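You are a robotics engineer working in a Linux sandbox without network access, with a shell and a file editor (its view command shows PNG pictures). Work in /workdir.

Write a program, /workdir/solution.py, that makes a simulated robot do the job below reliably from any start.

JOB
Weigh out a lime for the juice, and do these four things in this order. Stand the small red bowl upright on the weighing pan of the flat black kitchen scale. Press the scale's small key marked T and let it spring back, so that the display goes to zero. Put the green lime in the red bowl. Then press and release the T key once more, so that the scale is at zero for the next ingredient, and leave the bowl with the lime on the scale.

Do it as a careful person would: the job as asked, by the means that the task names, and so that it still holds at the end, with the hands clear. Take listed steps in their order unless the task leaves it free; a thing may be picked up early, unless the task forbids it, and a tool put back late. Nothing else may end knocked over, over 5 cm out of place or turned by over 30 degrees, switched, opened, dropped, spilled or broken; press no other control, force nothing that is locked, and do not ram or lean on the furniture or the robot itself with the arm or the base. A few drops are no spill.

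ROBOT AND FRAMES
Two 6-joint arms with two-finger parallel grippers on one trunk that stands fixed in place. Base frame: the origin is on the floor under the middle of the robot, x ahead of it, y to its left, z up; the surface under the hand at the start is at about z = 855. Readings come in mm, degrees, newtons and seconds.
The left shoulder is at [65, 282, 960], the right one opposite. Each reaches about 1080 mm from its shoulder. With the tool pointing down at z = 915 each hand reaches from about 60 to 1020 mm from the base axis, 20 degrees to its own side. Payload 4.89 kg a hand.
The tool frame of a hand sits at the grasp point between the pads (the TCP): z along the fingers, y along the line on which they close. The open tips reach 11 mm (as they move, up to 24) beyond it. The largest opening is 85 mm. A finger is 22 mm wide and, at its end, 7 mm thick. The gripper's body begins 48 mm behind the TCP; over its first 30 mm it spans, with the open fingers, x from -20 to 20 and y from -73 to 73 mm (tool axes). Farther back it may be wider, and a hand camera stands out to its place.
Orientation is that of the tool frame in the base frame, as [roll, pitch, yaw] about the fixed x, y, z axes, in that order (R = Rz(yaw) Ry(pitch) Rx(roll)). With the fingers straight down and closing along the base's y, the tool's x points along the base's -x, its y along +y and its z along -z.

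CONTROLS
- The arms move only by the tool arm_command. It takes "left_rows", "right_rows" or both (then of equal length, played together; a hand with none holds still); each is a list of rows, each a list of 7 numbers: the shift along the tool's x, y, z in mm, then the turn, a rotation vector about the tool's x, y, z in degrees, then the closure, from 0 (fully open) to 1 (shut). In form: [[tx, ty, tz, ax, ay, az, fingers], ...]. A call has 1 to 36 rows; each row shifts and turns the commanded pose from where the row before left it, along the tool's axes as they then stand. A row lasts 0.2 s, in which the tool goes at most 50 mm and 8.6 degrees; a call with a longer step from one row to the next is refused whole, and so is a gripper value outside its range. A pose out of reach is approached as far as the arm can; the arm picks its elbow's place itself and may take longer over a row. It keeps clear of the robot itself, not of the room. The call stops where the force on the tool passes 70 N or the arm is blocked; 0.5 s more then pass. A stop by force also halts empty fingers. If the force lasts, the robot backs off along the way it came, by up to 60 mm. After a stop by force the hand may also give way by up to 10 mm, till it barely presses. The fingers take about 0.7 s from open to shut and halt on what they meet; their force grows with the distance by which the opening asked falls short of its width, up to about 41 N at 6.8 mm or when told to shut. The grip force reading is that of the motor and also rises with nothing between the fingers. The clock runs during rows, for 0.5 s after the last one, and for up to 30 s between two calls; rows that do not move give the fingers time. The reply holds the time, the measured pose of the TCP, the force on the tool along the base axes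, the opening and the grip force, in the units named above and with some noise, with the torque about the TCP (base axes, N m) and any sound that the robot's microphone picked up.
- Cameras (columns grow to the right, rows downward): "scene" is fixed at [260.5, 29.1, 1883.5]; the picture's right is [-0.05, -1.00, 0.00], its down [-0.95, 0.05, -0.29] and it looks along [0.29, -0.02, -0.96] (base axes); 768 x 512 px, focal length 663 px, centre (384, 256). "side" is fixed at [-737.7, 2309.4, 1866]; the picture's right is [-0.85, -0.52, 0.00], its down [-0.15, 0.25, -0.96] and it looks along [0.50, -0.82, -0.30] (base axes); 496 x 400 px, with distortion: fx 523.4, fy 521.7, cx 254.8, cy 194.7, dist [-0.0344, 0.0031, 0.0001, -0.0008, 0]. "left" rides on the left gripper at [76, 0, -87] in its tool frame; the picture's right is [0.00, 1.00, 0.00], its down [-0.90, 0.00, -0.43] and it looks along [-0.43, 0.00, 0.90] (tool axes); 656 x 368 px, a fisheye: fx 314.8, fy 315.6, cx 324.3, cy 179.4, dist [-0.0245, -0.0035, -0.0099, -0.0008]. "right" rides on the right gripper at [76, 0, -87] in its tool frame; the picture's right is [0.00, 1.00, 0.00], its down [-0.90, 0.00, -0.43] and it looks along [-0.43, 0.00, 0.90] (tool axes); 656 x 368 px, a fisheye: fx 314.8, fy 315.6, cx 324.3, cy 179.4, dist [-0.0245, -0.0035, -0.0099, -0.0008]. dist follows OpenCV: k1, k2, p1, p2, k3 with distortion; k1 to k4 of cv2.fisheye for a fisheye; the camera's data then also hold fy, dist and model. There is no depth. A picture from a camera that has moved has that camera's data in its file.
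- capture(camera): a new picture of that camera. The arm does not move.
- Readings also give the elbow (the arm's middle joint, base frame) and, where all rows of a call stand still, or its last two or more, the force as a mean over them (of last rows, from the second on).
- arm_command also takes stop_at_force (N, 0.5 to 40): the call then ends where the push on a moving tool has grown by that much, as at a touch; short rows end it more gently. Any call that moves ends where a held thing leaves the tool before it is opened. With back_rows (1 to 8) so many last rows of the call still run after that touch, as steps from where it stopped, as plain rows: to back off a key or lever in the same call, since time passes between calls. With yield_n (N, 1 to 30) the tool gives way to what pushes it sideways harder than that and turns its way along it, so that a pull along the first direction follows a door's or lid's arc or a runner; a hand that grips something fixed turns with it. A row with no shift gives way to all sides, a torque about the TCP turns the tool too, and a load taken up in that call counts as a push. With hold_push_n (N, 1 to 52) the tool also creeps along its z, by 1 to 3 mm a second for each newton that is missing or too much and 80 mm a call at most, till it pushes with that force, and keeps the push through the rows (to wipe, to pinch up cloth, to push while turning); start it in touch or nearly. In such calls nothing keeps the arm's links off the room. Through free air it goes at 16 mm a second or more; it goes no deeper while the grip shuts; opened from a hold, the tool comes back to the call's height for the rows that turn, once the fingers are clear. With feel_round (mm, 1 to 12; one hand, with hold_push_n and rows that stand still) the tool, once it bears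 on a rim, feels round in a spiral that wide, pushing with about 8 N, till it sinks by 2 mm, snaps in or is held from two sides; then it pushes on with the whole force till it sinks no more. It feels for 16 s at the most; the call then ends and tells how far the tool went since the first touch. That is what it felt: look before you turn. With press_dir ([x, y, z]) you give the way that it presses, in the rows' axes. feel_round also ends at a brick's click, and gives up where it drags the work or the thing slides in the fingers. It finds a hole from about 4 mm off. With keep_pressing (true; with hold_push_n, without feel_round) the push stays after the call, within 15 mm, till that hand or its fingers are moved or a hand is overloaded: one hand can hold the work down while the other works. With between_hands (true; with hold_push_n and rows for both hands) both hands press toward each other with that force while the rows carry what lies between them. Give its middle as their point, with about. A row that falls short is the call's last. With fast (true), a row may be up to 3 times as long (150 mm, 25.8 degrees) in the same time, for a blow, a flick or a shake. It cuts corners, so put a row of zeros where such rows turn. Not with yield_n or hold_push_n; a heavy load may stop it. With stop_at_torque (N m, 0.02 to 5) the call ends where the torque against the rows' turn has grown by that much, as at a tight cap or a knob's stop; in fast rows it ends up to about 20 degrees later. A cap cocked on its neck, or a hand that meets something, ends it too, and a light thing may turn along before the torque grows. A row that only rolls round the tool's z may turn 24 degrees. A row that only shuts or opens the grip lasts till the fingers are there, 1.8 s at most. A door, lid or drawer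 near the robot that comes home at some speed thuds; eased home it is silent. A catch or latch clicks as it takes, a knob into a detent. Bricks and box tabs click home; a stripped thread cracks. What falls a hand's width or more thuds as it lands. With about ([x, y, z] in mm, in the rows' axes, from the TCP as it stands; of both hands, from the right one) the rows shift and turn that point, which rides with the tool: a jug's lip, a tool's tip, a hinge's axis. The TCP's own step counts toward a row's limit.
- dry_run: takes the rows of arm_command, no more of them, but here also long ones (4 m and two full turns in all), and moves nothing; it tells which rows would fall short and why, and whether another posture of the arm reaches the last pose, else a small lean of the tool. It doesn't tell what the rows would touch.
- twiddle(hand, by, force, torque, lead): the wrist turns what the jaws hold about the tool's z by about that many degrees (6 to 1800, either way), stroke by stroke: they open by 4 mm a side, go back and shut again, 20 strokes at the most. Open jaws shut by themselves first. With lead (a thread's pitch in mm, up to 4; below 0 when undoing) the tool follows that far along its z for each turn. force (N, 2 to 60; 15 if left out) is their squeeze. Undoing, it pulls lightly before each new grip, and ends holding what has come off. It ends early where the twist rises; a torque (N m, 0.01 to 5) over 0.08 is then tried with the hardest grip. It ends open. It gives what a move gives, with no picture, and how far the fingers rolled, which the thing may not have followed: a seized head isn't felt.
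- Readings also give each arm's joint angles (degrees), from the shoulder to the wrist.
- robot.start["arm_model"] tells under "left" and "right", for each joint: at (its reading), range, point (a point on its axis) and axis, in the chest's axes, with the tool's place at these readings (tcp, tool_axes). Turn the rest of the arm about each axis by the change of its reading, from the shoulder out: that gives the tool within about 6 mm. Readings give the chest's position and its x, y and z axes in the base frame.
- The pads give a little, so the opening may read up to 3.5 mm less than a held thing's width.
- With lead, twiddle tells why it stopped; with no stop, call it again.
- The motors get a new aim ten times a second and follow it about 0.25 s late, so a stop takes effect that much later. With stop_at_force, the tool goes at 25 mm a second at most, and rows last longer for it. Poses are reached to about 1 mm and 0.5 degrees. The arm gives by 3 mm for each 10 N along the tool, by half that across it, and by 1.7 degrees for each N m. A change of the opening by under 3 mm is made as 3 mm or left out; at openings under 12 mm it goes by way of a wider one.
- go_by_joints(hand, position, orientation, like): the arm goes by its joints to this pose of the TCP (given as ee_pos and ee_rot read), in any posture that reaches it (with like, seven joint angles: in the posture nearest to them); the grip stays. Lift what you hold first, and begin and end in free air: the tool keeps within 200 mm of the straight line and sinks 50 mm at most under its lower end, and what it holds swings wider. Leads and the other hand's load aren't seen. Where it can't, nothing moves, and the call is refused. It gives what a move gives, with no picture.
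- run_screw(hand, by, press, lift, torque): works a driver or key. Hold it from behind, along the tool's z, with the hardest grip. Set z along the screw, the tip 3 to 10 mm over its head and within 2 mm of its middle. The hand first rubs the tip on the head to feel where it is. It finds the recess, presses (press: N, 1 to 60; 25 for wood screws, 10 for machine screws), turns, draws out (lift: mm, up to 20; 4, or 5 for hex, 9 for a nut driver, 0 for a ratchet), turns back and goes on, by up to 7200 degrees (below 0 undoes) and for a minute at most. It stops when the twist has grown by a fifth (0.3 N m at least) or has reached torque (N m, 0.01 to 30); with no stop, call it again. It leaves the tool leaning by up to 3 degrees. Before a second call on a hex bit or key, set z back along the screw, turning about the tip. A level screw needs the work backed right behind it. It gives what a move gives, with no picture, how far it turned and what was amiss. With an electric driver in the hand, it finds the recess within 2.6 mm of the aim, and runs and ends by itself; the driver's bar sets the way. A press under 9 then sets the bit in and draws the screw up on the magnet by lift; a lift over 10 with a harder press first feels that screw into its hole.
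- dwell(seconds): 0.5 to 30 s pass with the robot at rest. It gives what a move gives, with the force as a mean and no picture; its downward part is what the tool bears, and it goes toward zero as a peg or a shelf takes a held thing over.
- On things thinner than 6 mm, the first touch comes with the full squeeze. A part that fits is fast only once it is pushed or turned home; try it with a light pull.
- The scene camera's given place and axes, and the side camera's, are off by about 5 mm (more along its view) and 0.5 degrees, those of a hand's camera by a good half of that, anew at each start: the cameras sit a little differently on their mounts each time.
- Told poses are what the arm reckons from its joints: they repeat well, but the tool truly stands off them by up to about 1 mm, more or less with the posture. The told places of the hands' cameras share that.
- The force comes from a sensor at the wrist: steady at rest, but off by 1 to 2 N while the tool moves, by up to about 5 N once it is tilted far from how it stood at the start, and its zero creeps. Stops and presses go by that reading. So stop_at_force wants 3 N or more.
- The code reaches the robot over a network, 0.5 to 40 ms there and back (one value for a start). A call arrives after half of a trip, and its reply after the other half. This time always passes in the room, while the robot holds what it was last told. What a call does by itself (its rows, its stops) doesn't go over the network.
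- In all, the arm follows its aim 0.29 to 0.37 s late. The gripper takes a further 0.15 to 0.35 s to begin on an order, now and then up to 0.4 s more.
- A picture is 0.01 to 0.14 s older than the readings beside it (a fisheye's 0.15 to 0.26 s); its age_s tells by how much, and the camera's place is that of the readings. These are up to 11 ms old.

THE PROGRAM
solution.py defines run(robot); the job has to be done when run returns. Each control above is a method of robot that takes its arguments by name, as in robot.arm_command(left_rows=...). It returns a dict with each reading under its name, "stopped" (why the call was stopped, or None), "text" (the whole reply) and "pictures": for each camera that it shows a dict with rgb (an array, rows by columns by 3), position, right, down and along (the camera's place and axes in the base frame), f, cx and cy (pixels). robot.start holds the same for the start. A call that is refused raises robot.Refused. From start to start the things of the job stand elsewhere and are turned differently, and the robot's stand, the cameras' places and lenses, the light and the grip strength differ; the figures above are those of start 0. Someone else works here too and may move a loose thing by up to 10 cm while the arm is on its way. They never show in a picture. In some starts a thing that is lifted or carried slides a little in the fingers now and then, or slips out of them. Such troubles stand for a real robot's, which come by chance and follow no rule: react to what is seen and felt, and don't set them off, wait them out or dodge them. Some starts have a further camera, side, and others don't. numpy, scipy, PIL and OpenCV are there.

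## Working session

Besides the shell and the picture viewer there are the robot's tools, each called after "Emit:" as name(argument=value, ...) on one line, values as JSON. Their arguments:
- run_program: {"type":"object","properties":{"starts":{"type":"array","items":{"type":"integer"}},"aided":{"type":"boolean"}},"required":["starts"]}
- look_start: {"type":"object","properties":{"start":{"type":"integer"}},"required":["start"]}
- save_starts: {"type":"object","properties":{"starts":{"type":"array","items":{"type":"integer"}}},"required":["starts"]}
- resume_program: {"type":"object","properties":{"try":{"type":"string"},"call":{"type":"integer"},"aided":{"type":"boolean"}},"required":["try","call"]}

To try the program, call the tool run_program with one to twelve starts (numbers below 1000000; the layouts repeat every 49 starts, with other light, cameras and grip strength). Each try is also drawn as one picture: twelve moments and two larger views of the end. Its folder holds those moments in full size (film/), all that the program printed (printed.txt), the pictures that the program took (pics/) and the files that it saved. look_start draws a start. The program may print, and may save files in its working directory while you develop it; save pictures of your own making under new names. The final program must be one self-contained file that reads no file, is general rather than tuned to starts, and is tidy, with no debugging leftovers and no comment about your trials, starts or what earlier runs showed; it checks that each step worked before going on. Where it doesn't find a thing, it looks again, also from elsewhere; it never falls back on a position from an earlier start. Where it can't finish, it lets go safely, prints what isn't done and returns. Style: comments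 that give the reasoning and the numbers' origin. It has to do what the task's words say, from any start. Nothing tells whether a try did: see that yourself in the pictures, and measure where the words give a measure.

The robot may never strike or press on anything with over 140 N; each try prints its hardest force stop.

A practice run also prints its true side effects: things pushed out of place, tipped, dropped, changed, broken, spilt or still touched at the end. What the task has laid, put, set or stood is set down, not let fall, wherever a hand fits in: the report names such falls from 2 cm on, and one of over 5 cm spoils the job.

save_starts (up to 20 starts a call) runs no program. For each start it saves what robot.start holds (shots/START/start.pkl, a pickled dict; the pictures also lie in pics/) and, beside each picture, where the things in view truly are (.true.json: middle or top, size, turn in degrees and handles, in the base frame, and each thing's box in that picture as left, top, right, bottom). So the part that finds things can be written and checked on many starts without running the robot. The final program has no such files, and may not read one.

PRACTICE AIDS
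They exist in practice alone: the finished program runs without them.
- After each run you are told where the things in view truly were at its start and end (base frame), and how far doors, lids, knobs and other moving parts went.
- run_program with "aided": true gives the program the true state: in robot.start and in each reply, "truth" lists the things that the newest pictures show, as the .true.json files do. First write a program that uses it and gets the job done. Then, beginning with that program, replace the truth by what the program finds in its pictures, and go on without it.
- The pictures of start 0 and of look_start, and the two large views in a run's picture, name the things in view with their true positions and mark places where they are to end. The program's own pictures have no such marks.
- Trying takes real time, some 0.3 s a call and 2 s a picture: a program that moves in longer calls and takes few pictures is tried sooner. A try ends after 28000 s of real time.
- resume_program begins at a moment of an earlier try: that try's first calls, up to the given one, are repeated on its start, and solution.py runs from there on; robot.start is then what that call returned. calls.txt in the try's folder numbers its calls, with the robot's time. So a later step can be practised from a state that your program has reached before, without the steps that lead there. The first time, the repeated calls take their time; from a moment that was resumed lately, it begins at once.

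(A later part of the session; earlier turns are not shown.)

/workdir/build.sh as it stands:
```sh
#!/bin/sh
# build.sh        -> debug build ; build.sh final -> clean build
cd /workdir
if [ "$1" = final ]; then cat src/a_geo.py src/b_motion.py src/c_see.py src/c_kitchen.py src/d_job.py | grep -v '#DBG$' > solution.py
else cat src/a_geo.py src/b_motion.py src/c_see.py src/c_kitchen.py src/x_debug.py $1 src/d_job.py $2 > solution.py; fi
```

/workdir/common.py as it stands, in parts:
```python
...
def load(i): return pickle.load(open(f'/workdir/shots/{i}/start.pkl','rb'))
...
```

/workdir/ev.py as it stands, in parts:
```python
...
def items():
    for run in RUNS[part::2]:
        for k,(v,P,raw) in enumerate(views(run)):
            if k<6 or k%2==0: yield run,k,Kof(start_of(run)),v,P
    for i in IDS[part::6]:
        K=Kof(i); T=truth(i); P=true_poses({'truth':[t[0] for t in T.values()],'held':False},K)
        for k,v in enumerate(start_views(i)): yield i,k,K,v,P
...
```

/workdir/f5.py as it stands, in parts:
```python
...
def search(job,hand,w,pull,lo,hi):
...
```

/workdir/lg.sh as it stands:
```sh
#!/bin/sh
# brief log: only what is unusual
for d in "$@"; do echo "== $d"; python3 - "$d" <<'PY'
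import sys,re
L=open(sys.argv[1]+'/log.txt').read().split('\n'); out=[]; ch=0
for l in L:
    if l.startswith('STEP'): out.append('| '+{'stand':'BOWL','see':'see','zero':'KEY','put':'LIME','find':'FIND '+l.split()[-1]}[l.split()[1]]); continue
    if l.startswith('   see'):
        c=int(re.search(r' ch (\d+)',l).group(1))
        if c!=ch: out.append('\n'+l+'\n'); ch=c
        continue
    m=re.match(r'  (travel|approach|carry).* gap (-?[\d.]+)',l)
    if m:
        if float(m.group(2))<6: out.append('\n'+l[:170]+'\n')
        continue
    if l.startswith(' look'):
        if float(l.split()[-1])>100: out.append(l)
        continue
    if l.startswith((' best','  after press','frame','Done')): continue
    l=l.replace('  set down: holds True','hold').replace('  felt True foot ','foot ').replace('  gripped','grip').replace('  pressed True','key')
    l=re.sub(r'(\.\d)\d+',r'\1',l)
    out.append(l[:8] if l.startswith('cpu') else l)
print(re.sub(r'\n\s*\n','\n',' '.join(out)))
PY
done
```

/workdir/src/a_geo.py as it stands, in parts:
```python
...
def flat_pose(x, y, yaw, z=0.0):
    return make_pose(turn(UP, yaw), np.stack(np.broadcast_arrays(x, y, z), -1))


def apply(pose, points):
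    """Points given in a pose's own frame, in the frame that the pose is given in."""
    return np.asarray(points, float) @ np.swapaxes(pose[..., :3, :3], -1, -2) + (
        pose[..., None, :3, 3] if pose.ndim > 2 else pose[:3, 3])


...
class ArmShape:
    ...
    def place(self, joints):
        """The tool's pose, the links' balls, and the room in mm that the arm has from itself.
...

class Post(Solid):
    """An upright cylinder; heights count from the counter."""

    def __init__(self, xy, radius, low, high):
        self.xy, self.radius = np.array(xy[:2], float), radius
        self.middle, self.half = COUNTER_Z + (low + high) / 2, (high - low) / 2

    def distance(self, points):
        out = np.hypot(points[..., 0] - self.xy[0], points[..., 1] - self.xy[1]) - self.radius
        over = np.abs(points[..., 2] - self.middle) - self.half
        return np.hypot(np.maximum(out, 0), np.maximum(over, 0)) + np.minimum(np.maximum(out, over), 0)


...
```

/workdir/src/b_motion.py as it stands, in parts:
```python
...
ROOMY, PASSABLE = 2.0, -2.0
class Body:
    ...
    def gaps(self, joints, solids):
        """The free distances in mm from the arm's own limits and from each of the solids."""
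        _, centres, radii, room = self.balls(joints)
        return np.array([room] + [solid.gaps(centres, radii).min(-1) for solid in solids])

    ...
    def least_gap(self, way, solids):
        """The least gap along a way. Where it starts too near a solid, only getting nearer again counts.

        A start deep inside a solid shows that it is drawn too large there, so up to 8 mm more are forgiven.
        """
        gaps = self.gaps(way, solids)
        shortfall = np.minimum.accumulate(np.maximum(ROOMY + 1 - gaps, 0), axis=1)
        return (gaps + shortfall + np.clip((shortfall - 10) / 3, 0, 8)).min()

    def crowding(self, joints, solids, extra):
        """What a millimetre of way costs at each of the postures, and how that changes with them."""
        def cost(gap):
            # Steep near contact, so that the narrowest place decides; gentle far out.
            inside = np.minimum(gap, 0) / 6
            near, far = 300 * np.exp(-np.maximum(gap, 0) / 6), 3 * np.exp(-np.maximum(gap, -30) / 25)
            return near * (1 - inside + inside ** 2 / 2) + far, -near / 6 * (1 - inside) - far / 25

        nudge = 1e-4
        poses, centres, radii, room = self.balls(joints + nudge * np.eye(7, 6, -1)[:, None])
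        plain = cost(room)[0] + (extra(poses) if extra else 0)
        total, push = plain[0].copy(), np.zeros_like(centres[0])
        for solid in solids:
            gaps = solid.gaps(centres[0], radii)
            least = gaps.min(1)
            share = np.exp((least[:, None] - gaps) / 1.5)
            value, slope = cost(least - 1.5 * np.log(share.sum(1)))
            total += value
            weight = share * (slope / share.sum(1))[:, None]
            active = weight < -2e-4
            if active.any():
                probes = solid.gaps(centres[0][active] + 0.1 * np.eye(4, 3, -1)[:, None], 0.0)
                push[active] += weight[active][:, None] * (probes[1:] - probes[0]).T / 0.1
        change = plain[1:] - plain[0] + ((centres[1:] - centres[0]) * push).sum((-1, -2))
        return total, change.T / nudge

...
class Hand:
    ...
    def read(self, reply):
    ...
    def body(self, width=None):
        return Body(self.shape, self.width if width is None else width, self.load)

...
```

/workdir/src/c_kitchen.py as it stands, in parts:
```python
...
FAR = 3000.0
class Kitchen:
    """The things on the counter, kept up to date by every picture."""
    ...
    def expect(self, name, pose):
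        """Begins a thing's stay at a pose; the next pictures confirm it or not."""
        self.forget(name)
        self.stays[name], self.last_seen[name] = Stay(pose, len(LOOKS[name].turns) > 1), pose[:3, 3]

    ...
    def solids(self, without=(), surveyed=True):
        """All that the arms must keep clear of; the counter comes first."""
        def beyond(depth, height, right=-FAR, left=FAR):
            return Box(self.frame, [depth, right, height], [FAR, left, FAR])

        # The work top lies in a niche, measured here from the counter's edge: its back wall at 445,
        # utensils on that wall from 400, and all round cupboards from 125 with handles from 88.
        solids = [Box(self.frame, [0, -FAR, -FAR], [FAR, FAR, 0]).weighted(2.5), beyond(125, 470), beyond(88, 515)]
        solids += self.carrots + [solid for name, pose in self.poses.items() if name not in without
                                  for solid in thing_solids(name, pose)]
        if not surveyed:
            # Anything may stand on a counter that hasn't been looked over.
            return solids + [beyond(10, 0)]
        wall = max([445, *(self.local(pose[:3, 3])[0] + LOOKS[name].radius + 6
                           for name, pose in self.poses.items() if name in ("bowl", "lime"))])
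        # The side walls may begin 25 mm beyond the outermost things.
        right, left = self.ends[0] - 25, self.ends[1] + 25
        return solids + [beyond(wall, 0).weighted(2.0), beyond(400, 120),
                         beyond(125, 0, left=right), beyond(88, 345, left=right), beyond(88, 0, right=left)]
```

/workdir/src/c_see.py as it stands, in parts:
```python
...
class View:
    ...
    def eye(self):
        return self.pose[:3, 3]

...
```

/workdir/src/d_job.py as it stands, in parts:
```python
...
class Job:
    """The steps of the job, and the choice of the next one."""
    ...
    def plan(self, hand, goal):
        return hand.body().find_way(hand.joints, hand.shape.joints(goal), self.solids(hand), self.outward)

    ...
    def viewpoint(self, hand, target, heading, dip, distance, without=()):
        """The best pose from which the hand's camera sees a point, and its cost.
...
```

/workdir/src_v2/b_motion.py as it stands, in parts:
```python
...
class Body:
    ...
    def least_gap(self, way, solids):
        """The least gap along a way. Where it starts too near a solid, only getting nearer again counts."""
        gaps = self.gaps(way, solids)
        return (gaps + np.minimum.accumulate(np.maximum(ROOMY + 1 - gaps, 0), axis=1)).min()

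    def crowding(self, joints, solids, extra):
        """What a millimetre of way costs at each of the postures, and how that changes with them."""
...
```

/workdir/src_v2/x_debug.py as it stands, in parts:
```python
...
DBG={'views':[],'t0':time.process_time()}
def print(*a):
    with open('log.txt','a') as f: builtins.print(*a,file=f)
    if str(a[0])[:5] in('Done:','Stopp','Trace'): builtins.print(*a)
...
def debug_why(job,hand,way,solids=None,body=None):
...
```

Emit:
run_program(starts=[3454,3503,3518,3552,3567,3601,3616])

```text
start 3454: the program ran to its end; ended at 284 s after 102 calls; force stops 0; side effects: none; picture: runs/029_start3454/film.png
truly, at the start (base frame, mm): dip bowl middle [355.0, 922.0, 871.0], turned -65.0 degrees; kitchen scale pan top [692.0, 296.0, 873.0], turned -45.0 degrees; kitchen scale tare button middle [657.0, 183.0, 874.0], slid to -0.0 (shut 0.0, open 2.0); lime middle [532.0, 417.0, 876.0], turned 139.0 degrees; blender lid middle [424.0, 658.0, 1244.0], turned -25.0 degrees; blender jar middle [445.0, 648.0, 1126.0], turned -25.0 degrees; blender dial middle [367.0, 576.0, 930.0], turned to 0.0 degrees (shut 0.0, open 90.0); herb tea box middle [481.0, 582.0, 1381.0], turned -38.0 degrees; mug middle [353.0, 708.0, 1389.0], turned -80.0 degrees; blender base middle [424.0, 658.0, 947.0], turned -35.0 degrees; anise tea box middle [577.0, 475.0, 1381.0], turned -47.0 degrees; carrot piece middle [436.0, 407.0, 870.0], turned -45.0 degrees; herb tea box middle [543.0, 644.0, 1381.0], turned -50.0 degrees; carrot piece middle [464.0, 379.0, 870.0], turned -45.0 degrees; kitchen scale middle [679.0, 283.0, 864.0], turned -45.0 degrees; tea cup middle [351.0, 724.0, 1469.0], turned -45.0 degrees
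truly, at the end (base frame, mm): dip bowl middle [693.0, 298.0, 889.0], turned -156.0 degrees; kitchen scale pan top [692.0, 296.0, 873.0], turned -45.0 degrees; kitchen scale tare button middle [657.0, 183.0, 874.0], slid to -0.0 (shut 0.0, open 2.0); lime middle [711.0, 303.0, 898.0], turned 126.0 degrees; kitchen scale middle [679.0, 283.0, 864.0], turned -45.0 degrees; carrot piece middle [492.0, 351.0, 870.0], turned -45.0 degrees; carrot piece middle [464.0, 379.0, 870.0], turned -45.0 degrees; carrot piece middle [436.0, 407.0, 870.0], turned -45.0 degrees; evaporated milk tin middle [963.0, 91.0, 905.0], turned -109.0 degrees; jam cabinet door middle [887.0, 77.0, 1308.0], turned to 0.0 degrees (shut 0.0, open 92.0); caramel jar middle [963.0, 89.0, 1220.0], turned -63.0 degrees; chilli jar middle [757.0, 396.0, 1388.0], turned -75.0 degrees; skimmer middle [750.0, 608.0, 1136.0], turned -45.0 degrees; linen drawer middle [700.0, 328.0, 650.0], slid to 0.0 (shut 0.0, open 300.0); anise tea box middle [577.0, 475.0, 1381.0], turned -47.0 degrees; cumin jar middle [716.0, 447.0, 1388.0], turned -51.0 degrees
truly, parts that move: kitchen scale tare button slides from 0 (shut) to 2 (open) mm: -0 at the start, -0 to 1.6 on the way, -0 at the end; blender dial turns from 0 (shut) to 90 (open) degrees: 0 at the start, 0 to 0 on the way, 0 at the end; jam cabinet door turns from 0 (shut) to 92 (open) degrees: 0 at the start, 0 to 0 on the way, 0 at the end; tin cabinet door turns from 0 (shut) to 92 (open) degrees: 0 at the start, 0 to 0 on the way, 0 at the end; juicer dial turns from 0 (shut) to 60 (open) degrees: 0 at the start, 0 to 0 on the way, 0 at the end; linen drawer slides from 0 (shut) to 300 (open) mm: 0 at the start, 0 to 0 on the way, 0 at the end
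Done: the bowl with the lime is on the scale, and the display reads 0 g.

start 3503: the program ran to its end; ended at 277 s after 115 calls; force stops 0; side effects: none; picture: runs/029_start3503/film.png
truly, at the start (base frame, mm): dip bowl middle [355.0, 922.0, 871.0], turned -65.0 degrees; kitchen scale pan top [692.0, 296.0, 873.0], turned -45.0 degrees; lime middle [532.0, 417.0, 876.0], turned 139.0 degrees; blender jar middle [445.0, 648.0, 1126.0], turned -25.0 degrees; carrot piece middle [436.0, 407.0, 870.0], turned -45.0 degrees; blender dial middle [367.0, 576.0, 930.0], turned to 0.0 degrees (shut 0.0, open 90.0); carrot piece middle [464.0, 379.0, 870.0], turned -45.0 degrees; blender lid middle [424.0, 658.0, 1244.0], turned -25.0 degrees; carrot piece middle [492.0, 351.0, 870.0], turned -45.0 degrees; blender base middle [424.0, 658.0, 947.0], turned -35.0 degrees; anise tea box middle [577.0, 475.0, 1381.0], turned -47.0 degrees; balloon whisk middle [693.0, 665.0, 1150.0], turned -45.0 degrees; mug middle [353.0, 708.0, 1389.0], turned -80.0 degrees; kitchen scale middle [679.0, 283.0, 864.0], turned -45.0 degrees; skimmer middle [750.0, 608.0, 1136.0], turned -45.0 degrees; cumin jar middle [716.0, 447.0, 1388.0], turned -51.0 degrees
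truly, at the end (base frame, mm): dip bowl middle [694.0, 300.0, 889.0], turned -155.0 degrees; kitchen scale pan top [692.0, 296.0, 873.0], turned -45.0 degrees; kitchen scale tare button middle [657.0, 183.0, 874.0], slid to -0.0 (shut 0.0, open 2.0); lime middle [708.0, 310.0, 897.0], turned 122.0 degrees; kitchen scale middle [679.0, 283.0, 864.0], turned -45.0 degrees; carrot piece middle [492.0, 351.0, 870.0], turned -45.0 degrees; carrot piece middle [464.0, 379.0, 870.0], turned -45.0 degrees; carrot piece middle [436.0, 407.0, 870.0], turned -45.0 degrees; evaporated milk tin middle [890.0, 163.0, 905.0], turned -35.0 degrees; turmeric jar middle [755.0, 307.0, 1388.0], turned -7.0 degrees; oregano jar middle [797.0, 253.0, 1388.0], turned -85.0 degrees; evaporated milk tin middle [963.0, 91.0, 905.0], turned -109.0 degrees; jam cabinet door middle [887.0, 77.0, 1308.0], turned to 0.0 degrees (shut 0.0, open 92.0); chilli jar middle [757.0, 396.0, 1388.0], turned -75.0 degrees; skimmer middle [750.0, 608.0, 1136.0], turned -45.0 degrees; anise tea box middle [577.0, 475.0, 1381.0], turned -47.0 degrees
truly, parts that move: blender dial turns from 0 (shut) to 90 (open) degrees: 0 at the start, 0 to 0 on the way, 0 at the end; kitchen scale tare button slides from 0 (shut) to 2 (open) mm: -0 at the start, -0 to 1.6 on the way, -0 at the end; tea cabinet door turns from 0 (shut) to 92 (open) degrees: 0 at the start, 0 to 0 on the way, 0 at the end; jam cabinet door turns from 0 (shut) to 92 (open) degrees: 0 at the start, 0 to 0 on the way, 0 at the end; spice cabinet door turns from 0 (shut) to 92 (open) degrees: 0 at the start, 0 to 0 on the way, 0 at the end; tin cabinet door turns from 0 (shut) to 92 (open) degrees: 0 at the start, 0 to 0 on the way, 0 at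 the end; juicer dial turns from 0 (shut) to 60 (open) degrees: 0 at the start, 0 to 0 on the way, 0 at the end; linen drawer slides from 0 (shut) to 300 (open) mm: 0 at the start, 0 to 0 on the way, 0 at the end
Done: the bowl with the lime is on the scale, and the display reads 0 g.

start 3518: the program ran to its end; ended at 297 s after 139 calls; force stops 0; side effects: none; picture: runs/029_start3518/film.png
truly, at the start (base frame, mm): dip bowl middle [880.0, -357.0, 871.0], turned -135.0 degrees; kitchen scale pan top [296.0, -691.0, 873.0], turned -135.0 degrees; kitchen scale tare button middle [183.0, -657.0, 874.0], slid to -0.0 (shut 0.0, open 2.0); lime middle [516.0, -510.0, 876.0], turned -42.0 degrees; carrot piece middle [379.0, -464.0, 870.0], turned -135.0 degrees; carrot piece middle [351.0, -492.0, 870.0], turned -135.0 degrees; carrot piece middle [407.0, -436.0, 870.0], turned -135.0 degrees; blender jar middle [648.0, -445.0, 1126.0], turned -115.0 degrees; blender lid middle [658.0, -424.0, 1244.0], turned -115.0 degrees; blender dial middle [577.0, -367.0, 930.0], turned to 0.0 degrees (shut 0.0, open 90.0); wooden spoon middle [860.0, -213.0, 1016.0], turned -134.0 degrees; wooden turner middle [856.0, -233.0, 1012.0], turned -135.0 degrees; wooden spoon middle [850.0, -254.0, 1000.0], turned -130.0 degrees; kitchen scale middle [283.0, -679.0, 864.0], turned -135.0 degrees; blender base middle [658.0, -424.0, 947.0], turned -125.0 degrees; utensil holder middle [857.0, -235.0, 940.0], turned -135.0 degrees
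truly, at the end (base frame, mm): dip bowl middle [296.0, -692.0, 889.0], turned 165.0 degrees; kitchen scale pan top [296.0, -691.0, 873.0], turned -135.0 degrees; kitchen scale tare button middle [183.0, -657.0, 874.0], slid to -0.0 (shut 0.0, open 2.0); lime middle [296.0, -692.0, 899.0], turned -87.0 degrees; kitchen scale middle [283.0, -679.0, 864.0], turned -135.0 degrees; carrot piece middle [351.0, -492.0, 870.0], turned -135.0 degrees; carrot piece middle [379.0, -464.0, 870.0], turned -135.0 degrees; carrot piece middle [407.0, -436.0, 870.0], turned -135.0 degrees; skimmer middle [609.0, -750.0, 1136.0], turned -135.0 degrees; jam cabinet door middle [78.0, -887.0, 1308.0], turned to 0.0 degrees (shut 0.0, open 92.0); evaporated milk tin middle [92.0, -963.0, 905.0], turned 161.0 degrees; linen drawer middle [328.0, -700.0, 650.0], slid to 0.0 (shut 0.0, open 300.0); balloon whisk middle [665.0, -693.0, 1150.0], turned -135.0 degrees; blender dial middle [577.0, -367.0, 930.0], turned to 0.0 degrees (shut 0.0, open 90.0)
truly, parts that move: kitchen scale tare button slides from 0 (shut) to 2 (open) mm: -0 at the start, -0 to 1.6 on the way, -0 at the end; blender dial turns from 0 (shut) to 90 (open) degrees: 0 at the start, 0 to 0 on the way, 0 at the end; tea cabinet door turns from 0 (shut) to 92 (open) degrees: 0 at the start, 0 to 0 on the way, 0 at the end; juicer dial turns from 0 (shut) to 60 (open) degrees: 0 at the start, 0 to 0 on the way, 0 at the end; linen drawer slides from 0 (shut) to 300 (open) mm: 0 at the start, 0 to 0 on the way, 0 at the end; jam cabinet door turns from 0 (shut) to 92 (open) degrees: 0 at the start, 0 to 0 on the way, 0 at the end
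Done: the bowl with the lime is on the scale, and the display reads 0 g.

start 3552: the program ran to its end; ended at 226 s after 98 calls; force stops 0; side effects: none; picture: runs/029_start3552/film.png
truly, at the start (base frame, mm): dip bowl middle [355.0, 922.0, 871.0], turned -65.0 degrees; kitchen scale pan top [692.0, 296.0, 873.0], turned -45.0 degrees; kitchen scale tare button middle [657.0, 183.0, 874.0], slid to -0.0 (shut 0.0, open 2.0); lime middle [532.0, 417.0, 876.0], turned 139.0 degrees; blender jar middle [445.0, 648.0, 1126.0], turned -25.0 degrees; blender lid middle [424.0, 658.0, 1244.0], turned -25.0 degrees; blender dial middle [367.0, 576.0, 930.0], turned to 0.0 degrees (shut 0.0, open 90.0); carrot piece middle [436.0, 407.0, 870.0], turned -45.0 degrees; carrot piece middle [464.0, 379.0, 870.0], turned -45.0 degrees; herb tea box middle [481.0, 582.0, 1381.0], turned -38.0 degrees; carrot piece middle [492.0, 351.0, 870.0], turned -45.0 degrees; anise tea box middle [577.0, 475.0, 1381.0], turned -47.0 degrees; blender base middle [424.0, 658.0, 947.0], turned -35.0 degrees; herb tea box middle [543.0, 644.0, 1381.0], turned -50.0 degrees; mug middle [353.0, 708.0, 1389.0], turned -80.0 degrees; anise tea box middle [644.0, 540.0, 1381.0], turned -47.0 degrees
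truly, at the end (base frame, mm): dip bowl middle [691.0, 295.0, 889.0], turned -134.0 degrees; kitchen scale pan top [692.0, 296.0, 873.0], turned -45.0 degrees; kitchen scale tare button middle [657.0, 183.0, 874.0], slid to -0.0 (shut 0.0, open 2.0); lime middle [705.0, 304.0, 897.0], turned 125.0 degrees; kitchen scale middle [679.0, 283.0, 864.0], turned -45.0 degrees; carrot piece middle [492.0, 351.0, 870.0], turned -45.0 degrees; carrot piece middle [464.0, 379.0, 870.0], turned -45.0 degrees; carrot piece middle [436.0, 407.0, 870.0], turned -45.0 degrees; evaporated milk tin middle [890.0, 163.0, 905.0], turned -35.0 degrees; chilli jar middle [710.0, 345.0, 1388.0], turned -52.0 degrees; turmeric jar middle [755.0, 307.0, 1388.0], turned -7.0 degrees; oregano jar middle [797.0, 253.0, 1388.0], turned -85.0 degrees; evaporated milk tin middle [963.0, 91.0, 905.0], turned -109.0 degrees; jam cabinet door middle [887.0, 77.0, 1308.0], turned to 0.0 degrees (shut 0.0, open 92.0); skimmer middle [750.0, 608.0, 1136.0], turned -45.0 degrees; turmeric jar middle [809.0, 357.0, 1388.0], turned 13.0 degrees
truly, parts that move: kitchen scale tare button slides from 0 (shut) to 2 (open) mm: -0 at the start, -0 to 1.5 on the way, -0 at the end; blender dial turns from 0 (shut) to 90 (open) degrees: 0 at the start, 0 to 0 on the way, 0 at the end; jam cabinet door turns from 0 (shut) to 92 (open) degrees: 0 at the start, 0 to 0 on the way, 0 at the end; spice cabinet door turns from 0 (shut) to 92 (open) degrees: 0 at the start, 0 to 0 on the way, 0 at the end; juicer dial turns from 0 (shut) to 60 (open) degrees: 0 at the start, 0 to 0 on the way, 0 at the end; linen drawer slides from 0 (shut) to 300 (open) mm: 0 at the start, 0 to 0 on the way, 0 at the end
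Done: the bowl with the lime is on the scale, and the display reads 0 g.

start 3567: the program ran to its end; ended at 266 s after 127 calls; force stops 0; side effects: none; picture: runs/029_start3567/film.png
truly, at the start (base frame, mm): kitchen scale pan top [296.0, -691.0, 873.0], turned -135.0 degrees; kitchen scale tare button middle [183.0, -657.0, 874.0], slid to -0.0 (shut 0.0, open 2.0); lime middle [516.0, -510.0, 876.0], turned -42.0 degrees; carrot piece middle [379.0, -464.0, 870.0], turned -135.0 degrees; carrot piece middle [407.0, -436.0, 870.0], turned -135.0 degrees; carrot piece middle [351.0, -492.0, 870.0], turned -135.0 degrees; blender jar middle [648.0, -445.0, 1126.0], turned -115.0 degrees; blender lid middle [658.0, -424.0, 1244.0], turned -115.0 degrees; blender dial middle [577.0, -367.0, 930.0], turned to 0.0 degrees (shut 0.0, open 90.0); blender base middle [658.0, -424.0, 947.0], turned -125.0 degrees; kitchen scale middle [283.0, -679.0, 864.0], turned -135.0 degrees; balloon whisk middle [665.0, -693.0, 1150.0], turned -135.0 degrees; skimmer middle [609.0, -750.0, 1136.0], turned -135.0 degrees; wooden turner middle [856.0, -233.0, 1012.0], turned -135.0 degrees; wooden spoon middle [860.0, -213.0, 1016.0], turned -134.0 degrees; blender base plug middle [728.0, -657.0, 1000.0], turned -135.0 degrees
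truly, at the end (base frame, mm): dip bowl middle [297.0, -693.0, 889.0], turned 169.0 degrees; kitchen scale pan top [296.0, -691.0, 873.0], turned -135.0 degrees; kitchen scale tare button middle [183.0, -657.0, 874.0], slid to -0.0 (shut 0.0, open 2.0); lime middle [298.0, -692.0, 899.0], turned -87.0 degrees; kitchen scale middle [283.0, -679.0, 864.0], turned -135.0 degrees; carrot piece middle [351.0, -492.0, 870.0], turned -135.0 degrees; carrot piece middle [379.0, -464.0, 870.0], turned -135.0 degrees; carrot piece middle [407.0, -436.0, 870.0], turned -135.0 degrees; skimmer middle [609.0, -750.0, 1136.0], turned -135.0 degrees; jam cabinet door middle [78.0, -887.0, 1308.0], turned to 0.0 degrees (shut 0.0, open 92.0); evaporated milk tin middle [92.0, -963.0, 905.0], turned 161.0 degrees; linen drawer middle [328.0, -700.0, 650.0], slid to 0.0 (shut 0.0, open 300.0); balloon whisk middle [665.0, -693.0, 1150.0], turned -135.0 degrees; blender dial middle [577.0, -367.0, 930.0], turned to 0.0 degrees (shut 0.0, open 90.0)
truly, parts that move: kitchen scale tare button slides from 0 (shut) to 2 (open) mm: -0 at the start, -0 to 1.6 on the way, -0 at the end; blender dial turns from 0 (shut) to 90 (open) degrees: 0 at the start, 0 to 0 on the way, 0 at the end; juicer dial turns from 0 (shut) to 60 (open) degrees: 0 at the start, 0 to 0 on the way, 0 at the end; linen drawer slides from 0 (shut) to 300 (open) mm: 0 at the start, 0 to 0 on the way, 0 at the end; jam cabinet door turns from 0 (shut) to 92 (open) degrees: 0 at the start, 0 to 0 on the way, 0 at the end
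Done: the bowl with the lime is on the scale, and the display reads 0 g.

start 3601: the program ran to its end; ended at 227 s after 99 calls; force stops 0; side effects: none; picture: runs/029_start3601/film.png
truly, at the start (base frame, mm): dip bowl middle [355.0, 922.0, 871.0], turned -65.0 degrees; kitchen scale pan top [692.0, 296.0, 873.0], turned -45.0 degrees; kitchen scale tare button middle [657.0, 183.0, 874.0], slid to -0.0 (shut 0.0, open 2.0); lime middle [532.0, 417.0, 876.0], turned 139.0 degrees; blender jar middle [445.0, 648.0, 1126.0], turned -25.0 degrees; blender lid middle [424.0, 658.0, 1244.0], turned -25.0 degrees; blender dial middle [367.0, 576.0, 930.0], turned to 0.0 degrees (shut 0.0, open 90.0); herb tea box middle [481.0, 582.0, 1381.0], turned -38.0 degrees; anise tea box middle [577.0, 475.0, 1381.0], turned -47.0 degrees; carrot piece middle [436.0, 407.0, 870.0], turned -45.0 degrees; carrot piece middle [464.0, 379.0, 870.0], turned -45.0 degrees; carrot piece middle [492.0, 351.0, 870.0], turned -45.0 degrees; blender base middle [424.0, 658.0, 947.0], turned -35.0 degrees; cumin jar middle [664.0, 396.0, 1388.0], turned -97.0 degrees; mug middle [353.0, 708.0, 1389.0], turned -80.0 degrees; tea cabinet door middle [476.0, 488.0, 1550.0], turned to 0.0 degrees (shut 0.0, open 92.0)
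truly, at the end (base frame, mm): dip bowl middle [703.0, 300.0, 889.0], turned -166.0 degrees; kitchen scale pan top [692.0, 296.0, 873.0], turned -45.0 degrees; kitchen scale tare button middle [657.0, 183.0, 874.0], slid to -0.0 (shut 0.0, open 2.0); lime middle [717.0, 309.0, 897.0], turned 125.0 degrees; kitchen scale middle [679.0, 283.0, 864.0], turned -45.0 degrees; carrot piece middle [492.0, 351.0, 870.0], turned -45.0 degrees; carrot piece middle [464.0, 379.0, 870.0], turned -45.0 degrees; carrot piece middle [436.0, 407.0, 870.0], turned -45.0 degrees; chilli jar middle [710.0, 345.0, 1388.0], turned -52.0 degrees; turmeric jar middle [755.0, 307.0, 1388.0], turned -7.0 degrees; oregano jar middle [797.0, 253.0, 1388.0], turned -85.0 degrees; cumin jar middle [664.0, 396.0, 1388.0], turned -97.0 degrees; evaporated milk tin middle [963.0, 91.0, 905.0], turned -109.0 degrees; jam cabinet door middle [887.0, 77.0, 1308.0], turned to 0.0 degrees (shut 0.0, open 92.0); skimmer middle [750.0, 608.0, 1136.0], turned -45.0 degrees; turmeric jar middle [809.0, 357.0, 1388.0], turned 13.0 degrees
truly, parts that move: kitchen scale tare button slides from 0 (shut) to 2 (open) mm: -0 at the start, -0 to 1.6 on the way, -0 at the end; blender dial turns from 0 (shut) to 90 (open) degrees: 0 at the start, 0 to 0 on the way, 0 at the end; tea cabinet door turns from 0 (shut) to 92 (open) degrees: 0 at the start, 0 to 0 on the way, 0 at the end; jam cabinet door turns from 0 (shut) to 92 (open) degrees: 0 at the start, 0 to 0 on the way, 0 at the end; juicer dial turns from 0 (shut) to 60 (open) degrees: 0 at the start, 0 to 0 on the way, 0 at the end; linen drawer slides from 0 (shut) to 300 (open) mm: 0 at the start, 0 to 0 on the way, 0 at the end
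Done: the bowl with the lime is on the scale, and the display reads 0 g.

start 3616: the program ran to its end; ended at 106 s after 42 calls; force stops 0; side effects: none; picture: runs/029_start3616/film.png
truly, at the start (base frame, mm): dip bowl middle [880.0, -357.0, 871.0], turned -135.0 degrees; kitchen scale pan top [296.0, -691.0, 873.0], turned -135.0 degrees; kitchen scale tare button middle [183.0, -657.0, 874.0], slid to -0.0 (shut 0.0, open 2.0); lime middle [516.0, -510.0, 876.0], turned -42.0 degrees; carrot piece middle [351.0, -492.0, 870.0], turned -135.0 degrees; carrot piece middle [379.0, -464.0, 870.0], turned -135.0 degrees; anise tea box middle [476.0, -577.0, 1381.0], turned -137.0 degrees; carrot piece middle [407.0, -436.0, 870.0], turned -135.0 degrees; kitchen scale middle [283.0, -679.0, 864.0], turned -135.0 degrees; blender jar middle [648.0, -445.0, 1126.0], turned -115.0 degrees; blender lid middle [658.0, -424.0, 1244.0], turned -115.0 degrees; blender dial middle [577.0, -367.0, 930.0], turned to 0.0 degrees (shut 0.0, open 90.0); skimmer middle [609.0, -750.0, 1136.0], turned -135.0 degrees; blender base middle [658.0, -424.0, 947.0], turned -125.0 degrees; balloon whisk middle [665.0, -693.0, 1150.0], turned -135.0 degrees; wooden spoon middle [860.0, -213.0, 1016.0], turned -134.0 degrees
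truly, at the end (base frame, mm): dip bowl middle [951.0, -291.0, 871.0], turned -134.0 degrees; kitchen scale pan top [296.0, -691.0, 873.0], turned -135.0 degrees; kitchen scale tare button middle [183.0, -657.0, 874.0], slid to -0.0 (shut 0.0, open 2.0); lime middle [516.0, -510.0, 876.0], turned -42.0 degrees; wooden spoon middle [860.0, -213.0, 1016.0], turned -134.0 degrees; wooden turner middle [856.0, -234.0, 1012.0], turned -135.0 degrees; juicer dial middle [900.0, -163.0, 925.0], turned to 0.0 degrees (shut 0.0, open 60.0); wooden spoon middle [850.0, -254.0, 1000.0], turned -130.0 degrees; juicer pusher middle [1008.0, -124.0, 1134.0], turned -135.0 degrees; utensil holder middle [857.0, -235.0, 940.0], turned -135.0 degrees; juicer middle [987.0, -114.0, 1015.0], turned -115.0 degrees; sweets packet middle [1004.0, -121.0, 1234.0], turned -125.0 degrees; carrot piece middle [407.0, -436.0, 870.0], turned -135.0 degrees; blender dial middle [577.0, -367.0, 930.0], turned to 0.0 degrees (shut 0.0, open 90.0); serving spoon middle [1021.0, -337.0, 1136.0], turned -135.0 degrees; spatula middle [1060.0, -299.0, 1165.0], turned -135.0 degrees
truly, parts that move: kitchen scale tare button slides from 0 (shut) to 2 (open) mm: -0 at the start, -0 to -0 on the way, -0 at the end; blender dial turns from 0 (shut) to 90 (open) degrees: 0 at the start, 0 to 0 on the way, 0 at the end; tea cabinet door turns from 0 (shut) to 92 (open) degrees: 0 at the start, 0 to 0 on the way, 0 at the end; spice cabinet door turns from 0 (shut) to 92 (open) degrees: 0 at the start, 0 to 0 on the way, 0 at the end; juicer dial turns from 0 (shut) to 60 (open) degrees: 0 at the start, 0 to 0 on the way, 0 at the end
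Traceback (most recent call last):
  File "solution.py", line 1772, in run
    job.work()
    ~~~~~~~~^^
  File "solution.py", line 1751, in work
    action()
    ~~~~~~^^
  File "solution.py", line 1619, in move_bowl
    raise GiveUp("there is no room to take hold of the bowl")
<run_path>.GiveUp: there is no room to take hold of the bowl

Stopped: there is no room to take hold of the bowl. Not done: stand the bowl on the pan; zero the scale; put the lime in the bowl; zero the scale again.
```

```bash
cd /workdir; ./lg.sh runs/029_start3454 runs/029_start3616 runs/029_start3601 runs/029_start3503| cut -c1-330; python3 - <<'E'
import glob,re,numpy as np
n=0
for f in sorted(glob.glob('runs/0[12][0-9]_*/log.txt')):
    if not re.search(r'runs/0(16|17|18|19|20|22|23|28|29)',f): continue
    n+=1; last={}; step=''; carry=False
    for l in open(f):
        if l.startswith('STEP'): step=l.split()[1]
        if 'gripped' in l: last.pop(l.split()[1][:2],None); carry=True
        if 'set down' in l: carry=False
        if l.startswith('   see') and step:
            for nm,x,y in re.findall(r' ([A-Z]{2})(-?\d+),(-?\d+)',l):
                p=np.array([int(x),int(y)]); nm=nm.lower()
                if nm in last and np.linalg.norm(p-last[nm])>32: print(f[5:-8],step,nm,last[nm],'->',p,int(np.linalg.norm(p-last[nm])))
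                last[nm]=p
        elif l.startswith('   see'):
            for nm,x,y in re.findall(r' ([A-Za-z]{2})(-?\d+),(-?\d+)',l): last[nm.lower()]=np.array([int(x),int(y)])
print(n)
from common import load
m=load(39)['arm_model']
for s in ('left','right'): print(s,m[s]['range'],m[s]['at'])
E
```

```text
== runs/029_start3454

  travel left gap 0.3 len 2329 Box#15 -44 at 0/585 ball hand[ -6.  68. -40.] K[-105.  445.  369.]
  travel right gap -66.0 len 684 Balls#18 -66 at 172/173 ball hand[-49.  13. -84.] K[-206.  386.  399.]
  travel left gap -0.3 len 1911 Box#15 -44 at 0/480 ball hand[ -6.  68. -40.] K[-105.  445.  369.]
  travel left gap 0.3 len 1252 Box#15 -44 at 0/315 ball hand[ -6.  68. -40.] K[-105.  445.  369.]
  travel right gap -71.3 len 614 Balls#18 -71 at 154/155 ball arm34 K[-443.  491.  508.]
  travel left gap 0.3 len 1641 Box#15 -44 at 0/412 ball hand[ -6.  68. -40.] K[-105.  445.  369.]
  travel left gap -0.3 len 1304 Box#15 -44 at 0/328 ball hand[ -6.  68. -40.] K[-105.  445.  369.]
  travel right gap -20.0 len 698 Balls#18 -20 at 175/176 ball hand[-49. -13. -84.] K[-252.  428.  349.]
  travel left gap -0.3 len 1671 Box#15 -44 at 0/419 ball hand[ -6.  68. -40.] K[-105.  445.  369.]
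  travel left gap 0.3 len 1792 Box#15 -44 at 0/451 ball hand[ -6.  68. -40.] K[-105.  445.  369.]
  travel left gap 0.3 len 1613 Box#15 -44 at 0/405 ball hand[ -6.  68. -40.] K[-105.  445.  369.]
  travel left gap 0.3 len 1472 Box#15 -44 at 0/370 ball hand[ -6.  68. -40.] K[-105.  445.  369.]
  travel right gap -32.0 len 686 Balls#18 -32 at 172/173 ball arm26 K[-470.  346.  300.]
  travel left gap 0.3 len 2116 Box#16 -44 at 0/531 ball hand[ -6.  68. -40.] K[-105.  445.  369.]
  look right cost 1169 | BOWL 
  travel left gap 3.4 len 772 Post#21 3 at 0/195 ball arm6 K[-650.  384.  388.]
  pinch left [294.  62.  37.   1.   5.] gap 15.0  chosen L15 grip bowl 6.7 37.3 hold 6.7 foot 17.2 | see | KEY key -2.0 | see | LIME grip lime 36.7 18.0 hold 36.7 foot 23.6 
   see 20 l bl68,445 BO7,0 br193,565 ho72,719 LI23,-9 SC-14,-2 Z None ch 1 c 2
 | see | KEY key -2.7 | see cpu 109  
== runs/029_start3616

  travel right gap 2.2 len 1916 Box#15 -40 at 0/481 ball hand[ -6. -68. -40.] K[-109.  112.  340.]
  travel left gap -9.8 len 290 Balls#18 -10 at 73/74 ball arm32 K[-405.  158.  461.]
 | BOWL  pinch left [165.  31.  14.  -1.   5.] gap 11.5  chosen l11  pinch right [130.  31.   8.  -1.   5.] gap -12.4  pinch left [149.  31.  -3.  -1.   5.] gap 9.5  pinch right [184.  62.  56.   1.  11.] gap -15.4  pinch left [176.  44.  35.   1.   5.] gap 6.0  pinch right [114.  31. -13.  -1.   5.] gap -12.9  pinch left [139. 
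   see 7 l bl65,444 br186,564 HO73,719 ju96,901 li23,283 sc-24,0 Z None ch 1 c 2
 | FIND bowl | BOWL  pinch left [121.  31. -12.   1.   7.] gap -20.7  pinch right [111.  33. -24.   1.   5.] gap -21.7  pinch right [132.  39.   3.   1.   6.] gap -24.9  hook right [44. 63. -8. 25. 13. 24.] score -24.6 gap -26.6  hook right [-77.  64.  -8.  25. -16.  25.] score -31.0 gap -33.0  hook right [-43.  63.  -1.  26.   
== runs/029_start3601

  travel left gap 3.0 len 1441 Box#13 -55 at 0/362 ball hand[ -6.  68. -40.] K[-94. 363. 351.]
  travel left gap -2.2 len 3159 Box#15 -2 at 583/791 ball arm32 K[-180.  536.  734.]
  travel right gap -28.7 len 649 Balls#18 -29 at 163/164 ball arm32 K[-507.  534.  519.]
 | BOWL  pinch left [297.  62.  37.   1.   5.] gap 15.0  chosen L15 grip bowl 6.7 23.5 hold 4.4 foot 21.0 
   see 11 l bl69,443 BO7,-7 br197,561 ho78,717 ju106,899 li-28,196 SC-20,-3 Z False ch 1 c 2
 | see | KEY key -2.0 | see | LIME grip lime 36.6 13.4 hold 36.6 foot 24.0 
   see 19 l bl69,443 BO7,-7 br197,561 ho78,717 ju106,899 LI25,-11 sc-20,-2 Z None ch 2 c 2
 | see | KEY key -1.8 | see cpu 52 { 
== runs/029_start3503

  travel left gap 3.0 len 1380 Box#13 -55 at 0/346 ball hand[ -6.  68. -40.] K[-94. 342. 315.]
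  travel right gap -34.0 len 1469 Balls#18 -34 at 369/370 ball arm17 K[-478.  312.  457.]
  travel left gap 3.7 len 629 Box#16 4 at 158/159 ball arm19 K[-192.  378.  519.]
  travel right gap -1.2 len 983 Balls#19 -1 at 247/248 ball arm19 K[-373.  274.  372.]
  travel left gap 4.5 len 672 Box#16 4 at 0/170 ball arm19 K[-192.  378.  519.]
  travel left gap -0.2 len 2680 Box#16 -0 at 371/672 ball arm32 K[-182.  539.  743.]
  travel right gap -6.7 len 1817 Balls#19 -7 at 455/456 ball arm16 K[-469.  208.  347.]
  travel left gap -0.1 len 2433 Box#16 -0 at 377/610 ball arm32 K[-182.  535.  716.]
  look right cost 1170 | BOWL  pinch left [294.  62.  35.   1.   5.] gap 15.0  chosen L15 grip bowl 6.9 38.4 hold 6.9 foot 16.9 | see | KEY key -2.1 | see | LIME grip lime 36.9 19.0 hold 36.9 foot 23.8 
   see 23 l bl66,443 BO0,0 br193,562 ho73,717 LI19,-3 SC-20,-2 Z None ch 1 c 3
 | see | KEY key -2.3 | see cpu 71 { 
017_start111 see bo [-1  2] -> [-52   2] 51
017_start137 stand ju [136 937] -> [ 94 903] 54
019_start1013 stand bo [178 649] -> [208 729] 85
020_start2001 stand li [ 21 287] -> [ 45 315] 36
020_start2003 see bo [2 1] -> [-49  17] 53
023_start2010 stand li [-17  60] -> [ 2 14] 49
023_start2011 stand li [-26  53] -> [-10   2] 53
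023_start2012 find bo [193 689] -> [203 777] 88
028_start3443 see bo [-2  2] -> [-51  -8] 50
028_start3469 stand bo [-66 758] -> [-93 705] 59
028_start3472 stand bo [204 674] -> [176 732] 64
029_start3518 find bo [-43 632] -> [-68 572] 65
029_start3616 find bo [177 648] -> [178 744] 96
65
left [[-170.0, 170.0], [-95.0, 112.0], [0.0, 0.0], [2.0, 164.0], [-66.0, 273.0], [-170.0, 170.0], [-175.0, 175.0]] [34.71, 14.35, 0.0, 70.54, 84.87, 90.02, 34.72]
right [[-170.0, 170.0], [-95.0, 112.0], [0.0, 0.0], [2.0, 164.0], [-66.0, 273.0], [-170.0, 170.0], [-175.0, 175.0]] [-41.56, -37.34, 0.0, 111.23, 73.88, 90.0, -41.55]
```

```bash
cd /workdir && cat > g1.py <<'E'
import pickle,sys,numpy as np,solution as S
S.print=print
D=pickle.load(open(sys.argv[1]+'/views2.pkl','rb'))
class R: start=D['start']
job=S.Job(R); v=D['views'][1]; hd=44.4
fr=S.flat_pose(390,382,hd,855.); k=job.kitchen=S.Kitchen(job.hands,fr); S.DBG['K']=D['K']
for n,p in v['poses'].items(): k.expect(n,p)
for h in job.hands:
    h.joints=v['joints'][h.side]; h.pose=h.shape.place(h.joints)[0]
h=job.hands[0]
for along in (100,-250,400,250):
    pose,c=job.viewpoint(h,S.apply(fr,[200,along,30]),0,38,480)
    way,gap=job.plan(h,pose); g=h.body().gaps(way,job.solids(h))
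    sh=np.minimum.accumulate(np.maximum(3-g,0),axis=1); e=g+sh+np.clip((sh-10)/3,0,8)
    i,j=np.unravel_index(np.argmin(e),e.shape)
    print(along,round(c),round(gap,1),'row',i,'at',j,len(way),np.degrees(way[0]).round(),np.degrees(way[j]).round(),np.degrees(way[-1]).round(),S.debug_why(job,h,way[j]))
    print(g[i,::len(way)//25].round())
E
python3 g1.py runs/029_start3454
```

```text
100 17 -0.4 row 16 at 12 473 [-59. -48. 114.  73.  78. -58.] [-58. -49. 114.  64.  81. -50.] [ 15. -49. 132.  96. 128.  24.] Box#14 -1 at 0/1 ball hand[ -6.  68. -40.] K[-148.  449.  343.]
[  3.   4.  15.  24.  28.  32.  38.  52.  72.  97. 124. 148. 167. 180.
 188. 190. 192. 196. 182. 170. 183. 196. 194. 191. 190. 190. 188.]
-250 11 -20.8 row 18 at 375 376 [-59. -48. 114.  73.  78. -58.] [ 27.   0.  95. 106. 118.  69.] [ 27.   0.  95. 106. 118.  69.] Balls#17 -21 at 0/1 ball hand[  94.    7. -102.] K[-341.   30.  344.]
[151. 157. 162. 168. 181. 196. 206. 217. 218. 204. 192. 181. 171. 162.
 153. 147. 144. 142. 128. 102.  75.  58.  49.  47.  32. -21.]
400 45 -0.0 row 15 at 132 405 [-59. -48. 114.  73.  78. -58.] [-96. -46. 100.  48.  92. -91.] [-155.    0.  106.   49.   69.  -77.] Box#14 -0 at 0/1 ball arm32 K[-183.  538.  644.]
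[-45.   6.  13.  13.   8.   5.   3.   1.   0.   1.   2.   6.  11.  17.
  20.  20.  19.  19.  19.  19.  18.  21.  24.  28.  30.  28.]
250 32 -0.3 row 16 at 11 378 [-59. -48. 114.  73.  78. -58.] [-58. -49. 114.  65.  80. -50.] [  8. -44. 132.  94. 130.  80.] Box#14 -5 at 0/1 ball hand[ -6.  68. -40.] K[-145.  449.  344.]
[  3.   1.  11.  21.  25.  29.  33.  38.  48.  60.  74.  90. 107. 125.
 143. 156. 168. 176. 182. 186. 187. 187. 187. 186. 184. 180.]
```

```bash
cd /workdir && python3 - <<'E'
def edit(p, pairs):
    s=open(p).read()
    for old,new in pairs:
        assert s.count(old)==1,(p,s.count(old),old)
        s=s.replace(old,new)
    open(p,'w').write(s)
s=open('src/b_motion.py').read()
old=s[s.index('        """The least gap along a way. Where'):s.index('    def crowding')]
edit('src/b_motion.py',[(old,'''        """The least gap along a way. Where it starts too near a solid, only getting nearer again counts."""
        gaps = self.gaps(way, solids)
        return (gaps + np.minimum.accumulate(np.maximum(ROOMY + 1 - gaps, 0), axis=1)).min()

'''),
('''                probes = solid.gaps(centres[0][active] + 0.1 * np.eye(4, 3, -1)[:, None], 0.0)
''','''                probes = solid.gaps(centres[0][active] + 0.1 * np.eye(4, 3, -1)[:, None], radii[active.nonzero()[1]])
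''')])
edit('src/a_geo.py',[('''class Post(Solid):
''','''class Unseen(Box):
    """Space in which anything may stand. A hand that starts inside it leaves, but not at the cost of real gaps."""

    def gaps(self, centres, radii):
        gaps = super().gaps(centres, radii)
        return np.maximum(gaps, 0.1 * gaps)


class Post(Solid):
''')])
edit('src/c_kitchen.py',[('''            # Anything may stand on a counter that hasn't been looked over.
            return solids + [beyond(10, 0)]
''','''            return solids + [Unseen(self.frame, [10, -FAR, 0], [FAR, FAR, FAR])]
''')])
E
./build.sh; python3 g1.py runs/029_start3454 | cut -c1-200; python3 g1.py runs/029_start3503 | cut -c1-200
```

```text
100 17 3.0 row 15 at 2 326 [-59. -48. 114.  73.  78. -58.] [-59. -48. 114.  72.  78. -57.] [ 15. -49. 132.  96. 128.  24.] Unseen#14 -4 at 0/1 ball hand[ -6.  68. -40.] K[-111.  445.  364.]
[ -4.  -0.  14.  19.  22.  25.  29.  34.  39.  48.  51.  55.  64.  77.
  82.  87.  87.  92.  96.  99. 102. 105. 109. 108.  89.  69.]
-250 11 -20.8 row 18 at 359 360 [-59. -48. 114.  73.  78. -58.] [ 27.   0.  95. 106. 118.  69.] [ 27.   0.  95. 106. 118.  69.] Balls#17 -21 at 0/1 ball hand[  94.    7. -102.] K[-341.   30.  344.]
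[151. 158. 163. 167. 178. 192. 201. 210. 221. 205. 190. 175. 159. 146.
 134. 124. 116. 110. 106. 102.  99.  76.  55.  48.  50.  19.]
400 45 -0.7 row 15 at 123 401 [-59. -48. 114.  73.  78. -58.] [-93. -45. 100.  47.  95. -73.] [-155.    0.  106.   49.   69.  -77.] Unseen#14 -1 at 0/1 ball arm32 K[-176.  532.  638.]
[-4.  4. 14. 13.  9.  5.  3. -0. -1. -0.  1.  5. 11. 18. 20. 19. 19. 19.
 19. 19. 18. 21. 23. 27. 31. 28.]
250 32 3.0 row 15 at 9 363 [-59. -48. 114.  73.  78. -58.] [-58. -48. 113.  66.  80. -54.] [  8. -44. 132.  94. 130.  80.] Unseen#14 -2 at 0/1 ball hand[ -6.  68. -40.] K[-133.  447.  349.]
[ -4.   1.  15.  20.  23.  26.  32.  36.  42.  47.  55.  63.  75.  89.
  91.  93.  95.  97.  99. 105. 110. 112. 114. 114. 104.  68.]
100 15 3.0 row 12 at 0 145 [-28. -39. 123.  99.  82. -27.] [-28. -39. 123.  99.  82. -27.] [ 14. -49. 132.  96. 128.  24.] Unseen#11 -6 at 0/1 ball hand[ -6.  68. -40.] K[-94. 342. 315.]
[-6. -4. -2.  2. 19. 33. 43. 51. 57. 64. 68. 72. 74. 76. 77. 80. 81. 83.
 83. 84. 84. 84. 82. 80. 78. 75. 73. 71. 69.]
-250 9 -10.9 row 15 at 276 277 [-28. -39. 123.  99.  82. -27.] [ 27.   0.  95. 106. 118.  69.] [ 27.   0.  95. 106. 118.  69.] Balls#14 -11 at 0/1 ball hand[  94.   -7. -102.] K[-344.   18.  345.]
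[220. 190. 162. 138. 128. 119. 114. 112. 112. 113. 116. 117. 111. 110.
 113. 121. 121. 113. 100.  86.  75.  63.  57.  53.  32.  -6.]
400 47 -0.6 row 12 at 257 499 [-28. -39. 123.  99.  82. -27.] [-92. -40.  88.  41.  96. -26.] [-155.    1.  106.   49.   69.  -77.] Unseen#11 -1 at 0/1 ball arm32 K[-175.  528.  706.]
[-6. 15. 34. 42. 45. 43. 39. 31. 24. 17. 12.  7.  3. -0. -1. -0.  4.  9.
 17. 20. 20. 20. 19. 18. 19. 22. 27.]
250 30 3.0 row 12 at 0 140 [-28. -39. 123.  99.  82. -27.] [-28. -39. 123.  99.  82. -27.] [  8. -44. 131.  94. 130.  80.] Unseen#11 -6 at 0/1 ball hand[ -6.  68. -40.] K[-94. 342. 315.]
[-6. -4. -2.  1. 19. 32. 43. 51. 58. 65. 70. 72. 74. 75. 77. 76. 75. 76.
 77. 78. 77. 76. 75. 74. 68. 59. 50. 41.]
```

```bash
cd /workdir; ls runs/028_start3457 runs/028_start3457/pics | head -30; sed -n 28,42p runs/028_start3457/calls.txt | cut -c1-200; ./build.sh final; awk 'length>120{print FILENAME": "FNR": "length}' solution.py; grep -n "print\|DBG\|open(" solution.py; python3 -c "import solution"; wc -l solution.py
```

```text
runs/028_start3457:
calls.txt
film
film.png
log.txt
pics
printed.txt
solution.py
views2.pkl

runs/028_start3457/pics:
000_left.json
000_left.png
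000_right.json
000_right.png
000_scene.json
000_scene.png
000_side.json
000_side.png
003_left.json
003_left.png
007_right.json
007_right.png
011_right.json
011_right.png
015_right.json
015_right.png
019_left.json
019_left.png
023_left.json
28 73.3 s arm_command
29 74.3 s dwell
30 74.3 s capture
31 77.6 s arm_command
32 79.5 s arm_command
33 80.8 s arm_command
34 89.4 s arm_command
35 90.9 s arm_command
36 92.0 s dwell
37 92.0 s capture
38 93.8 s arm_command
39 96.5 s arm_command
40 97.5 s dwell
41 97.6 s capture
42 103.2 s arm_command
1722:        print("Done: the bowl with the lime is on the scale, and the display reads 0 g.")
1726:        print(f"Stopped: {reason}. Not done: {'; '.join(job.undone())}.")
1726 solution.py
```

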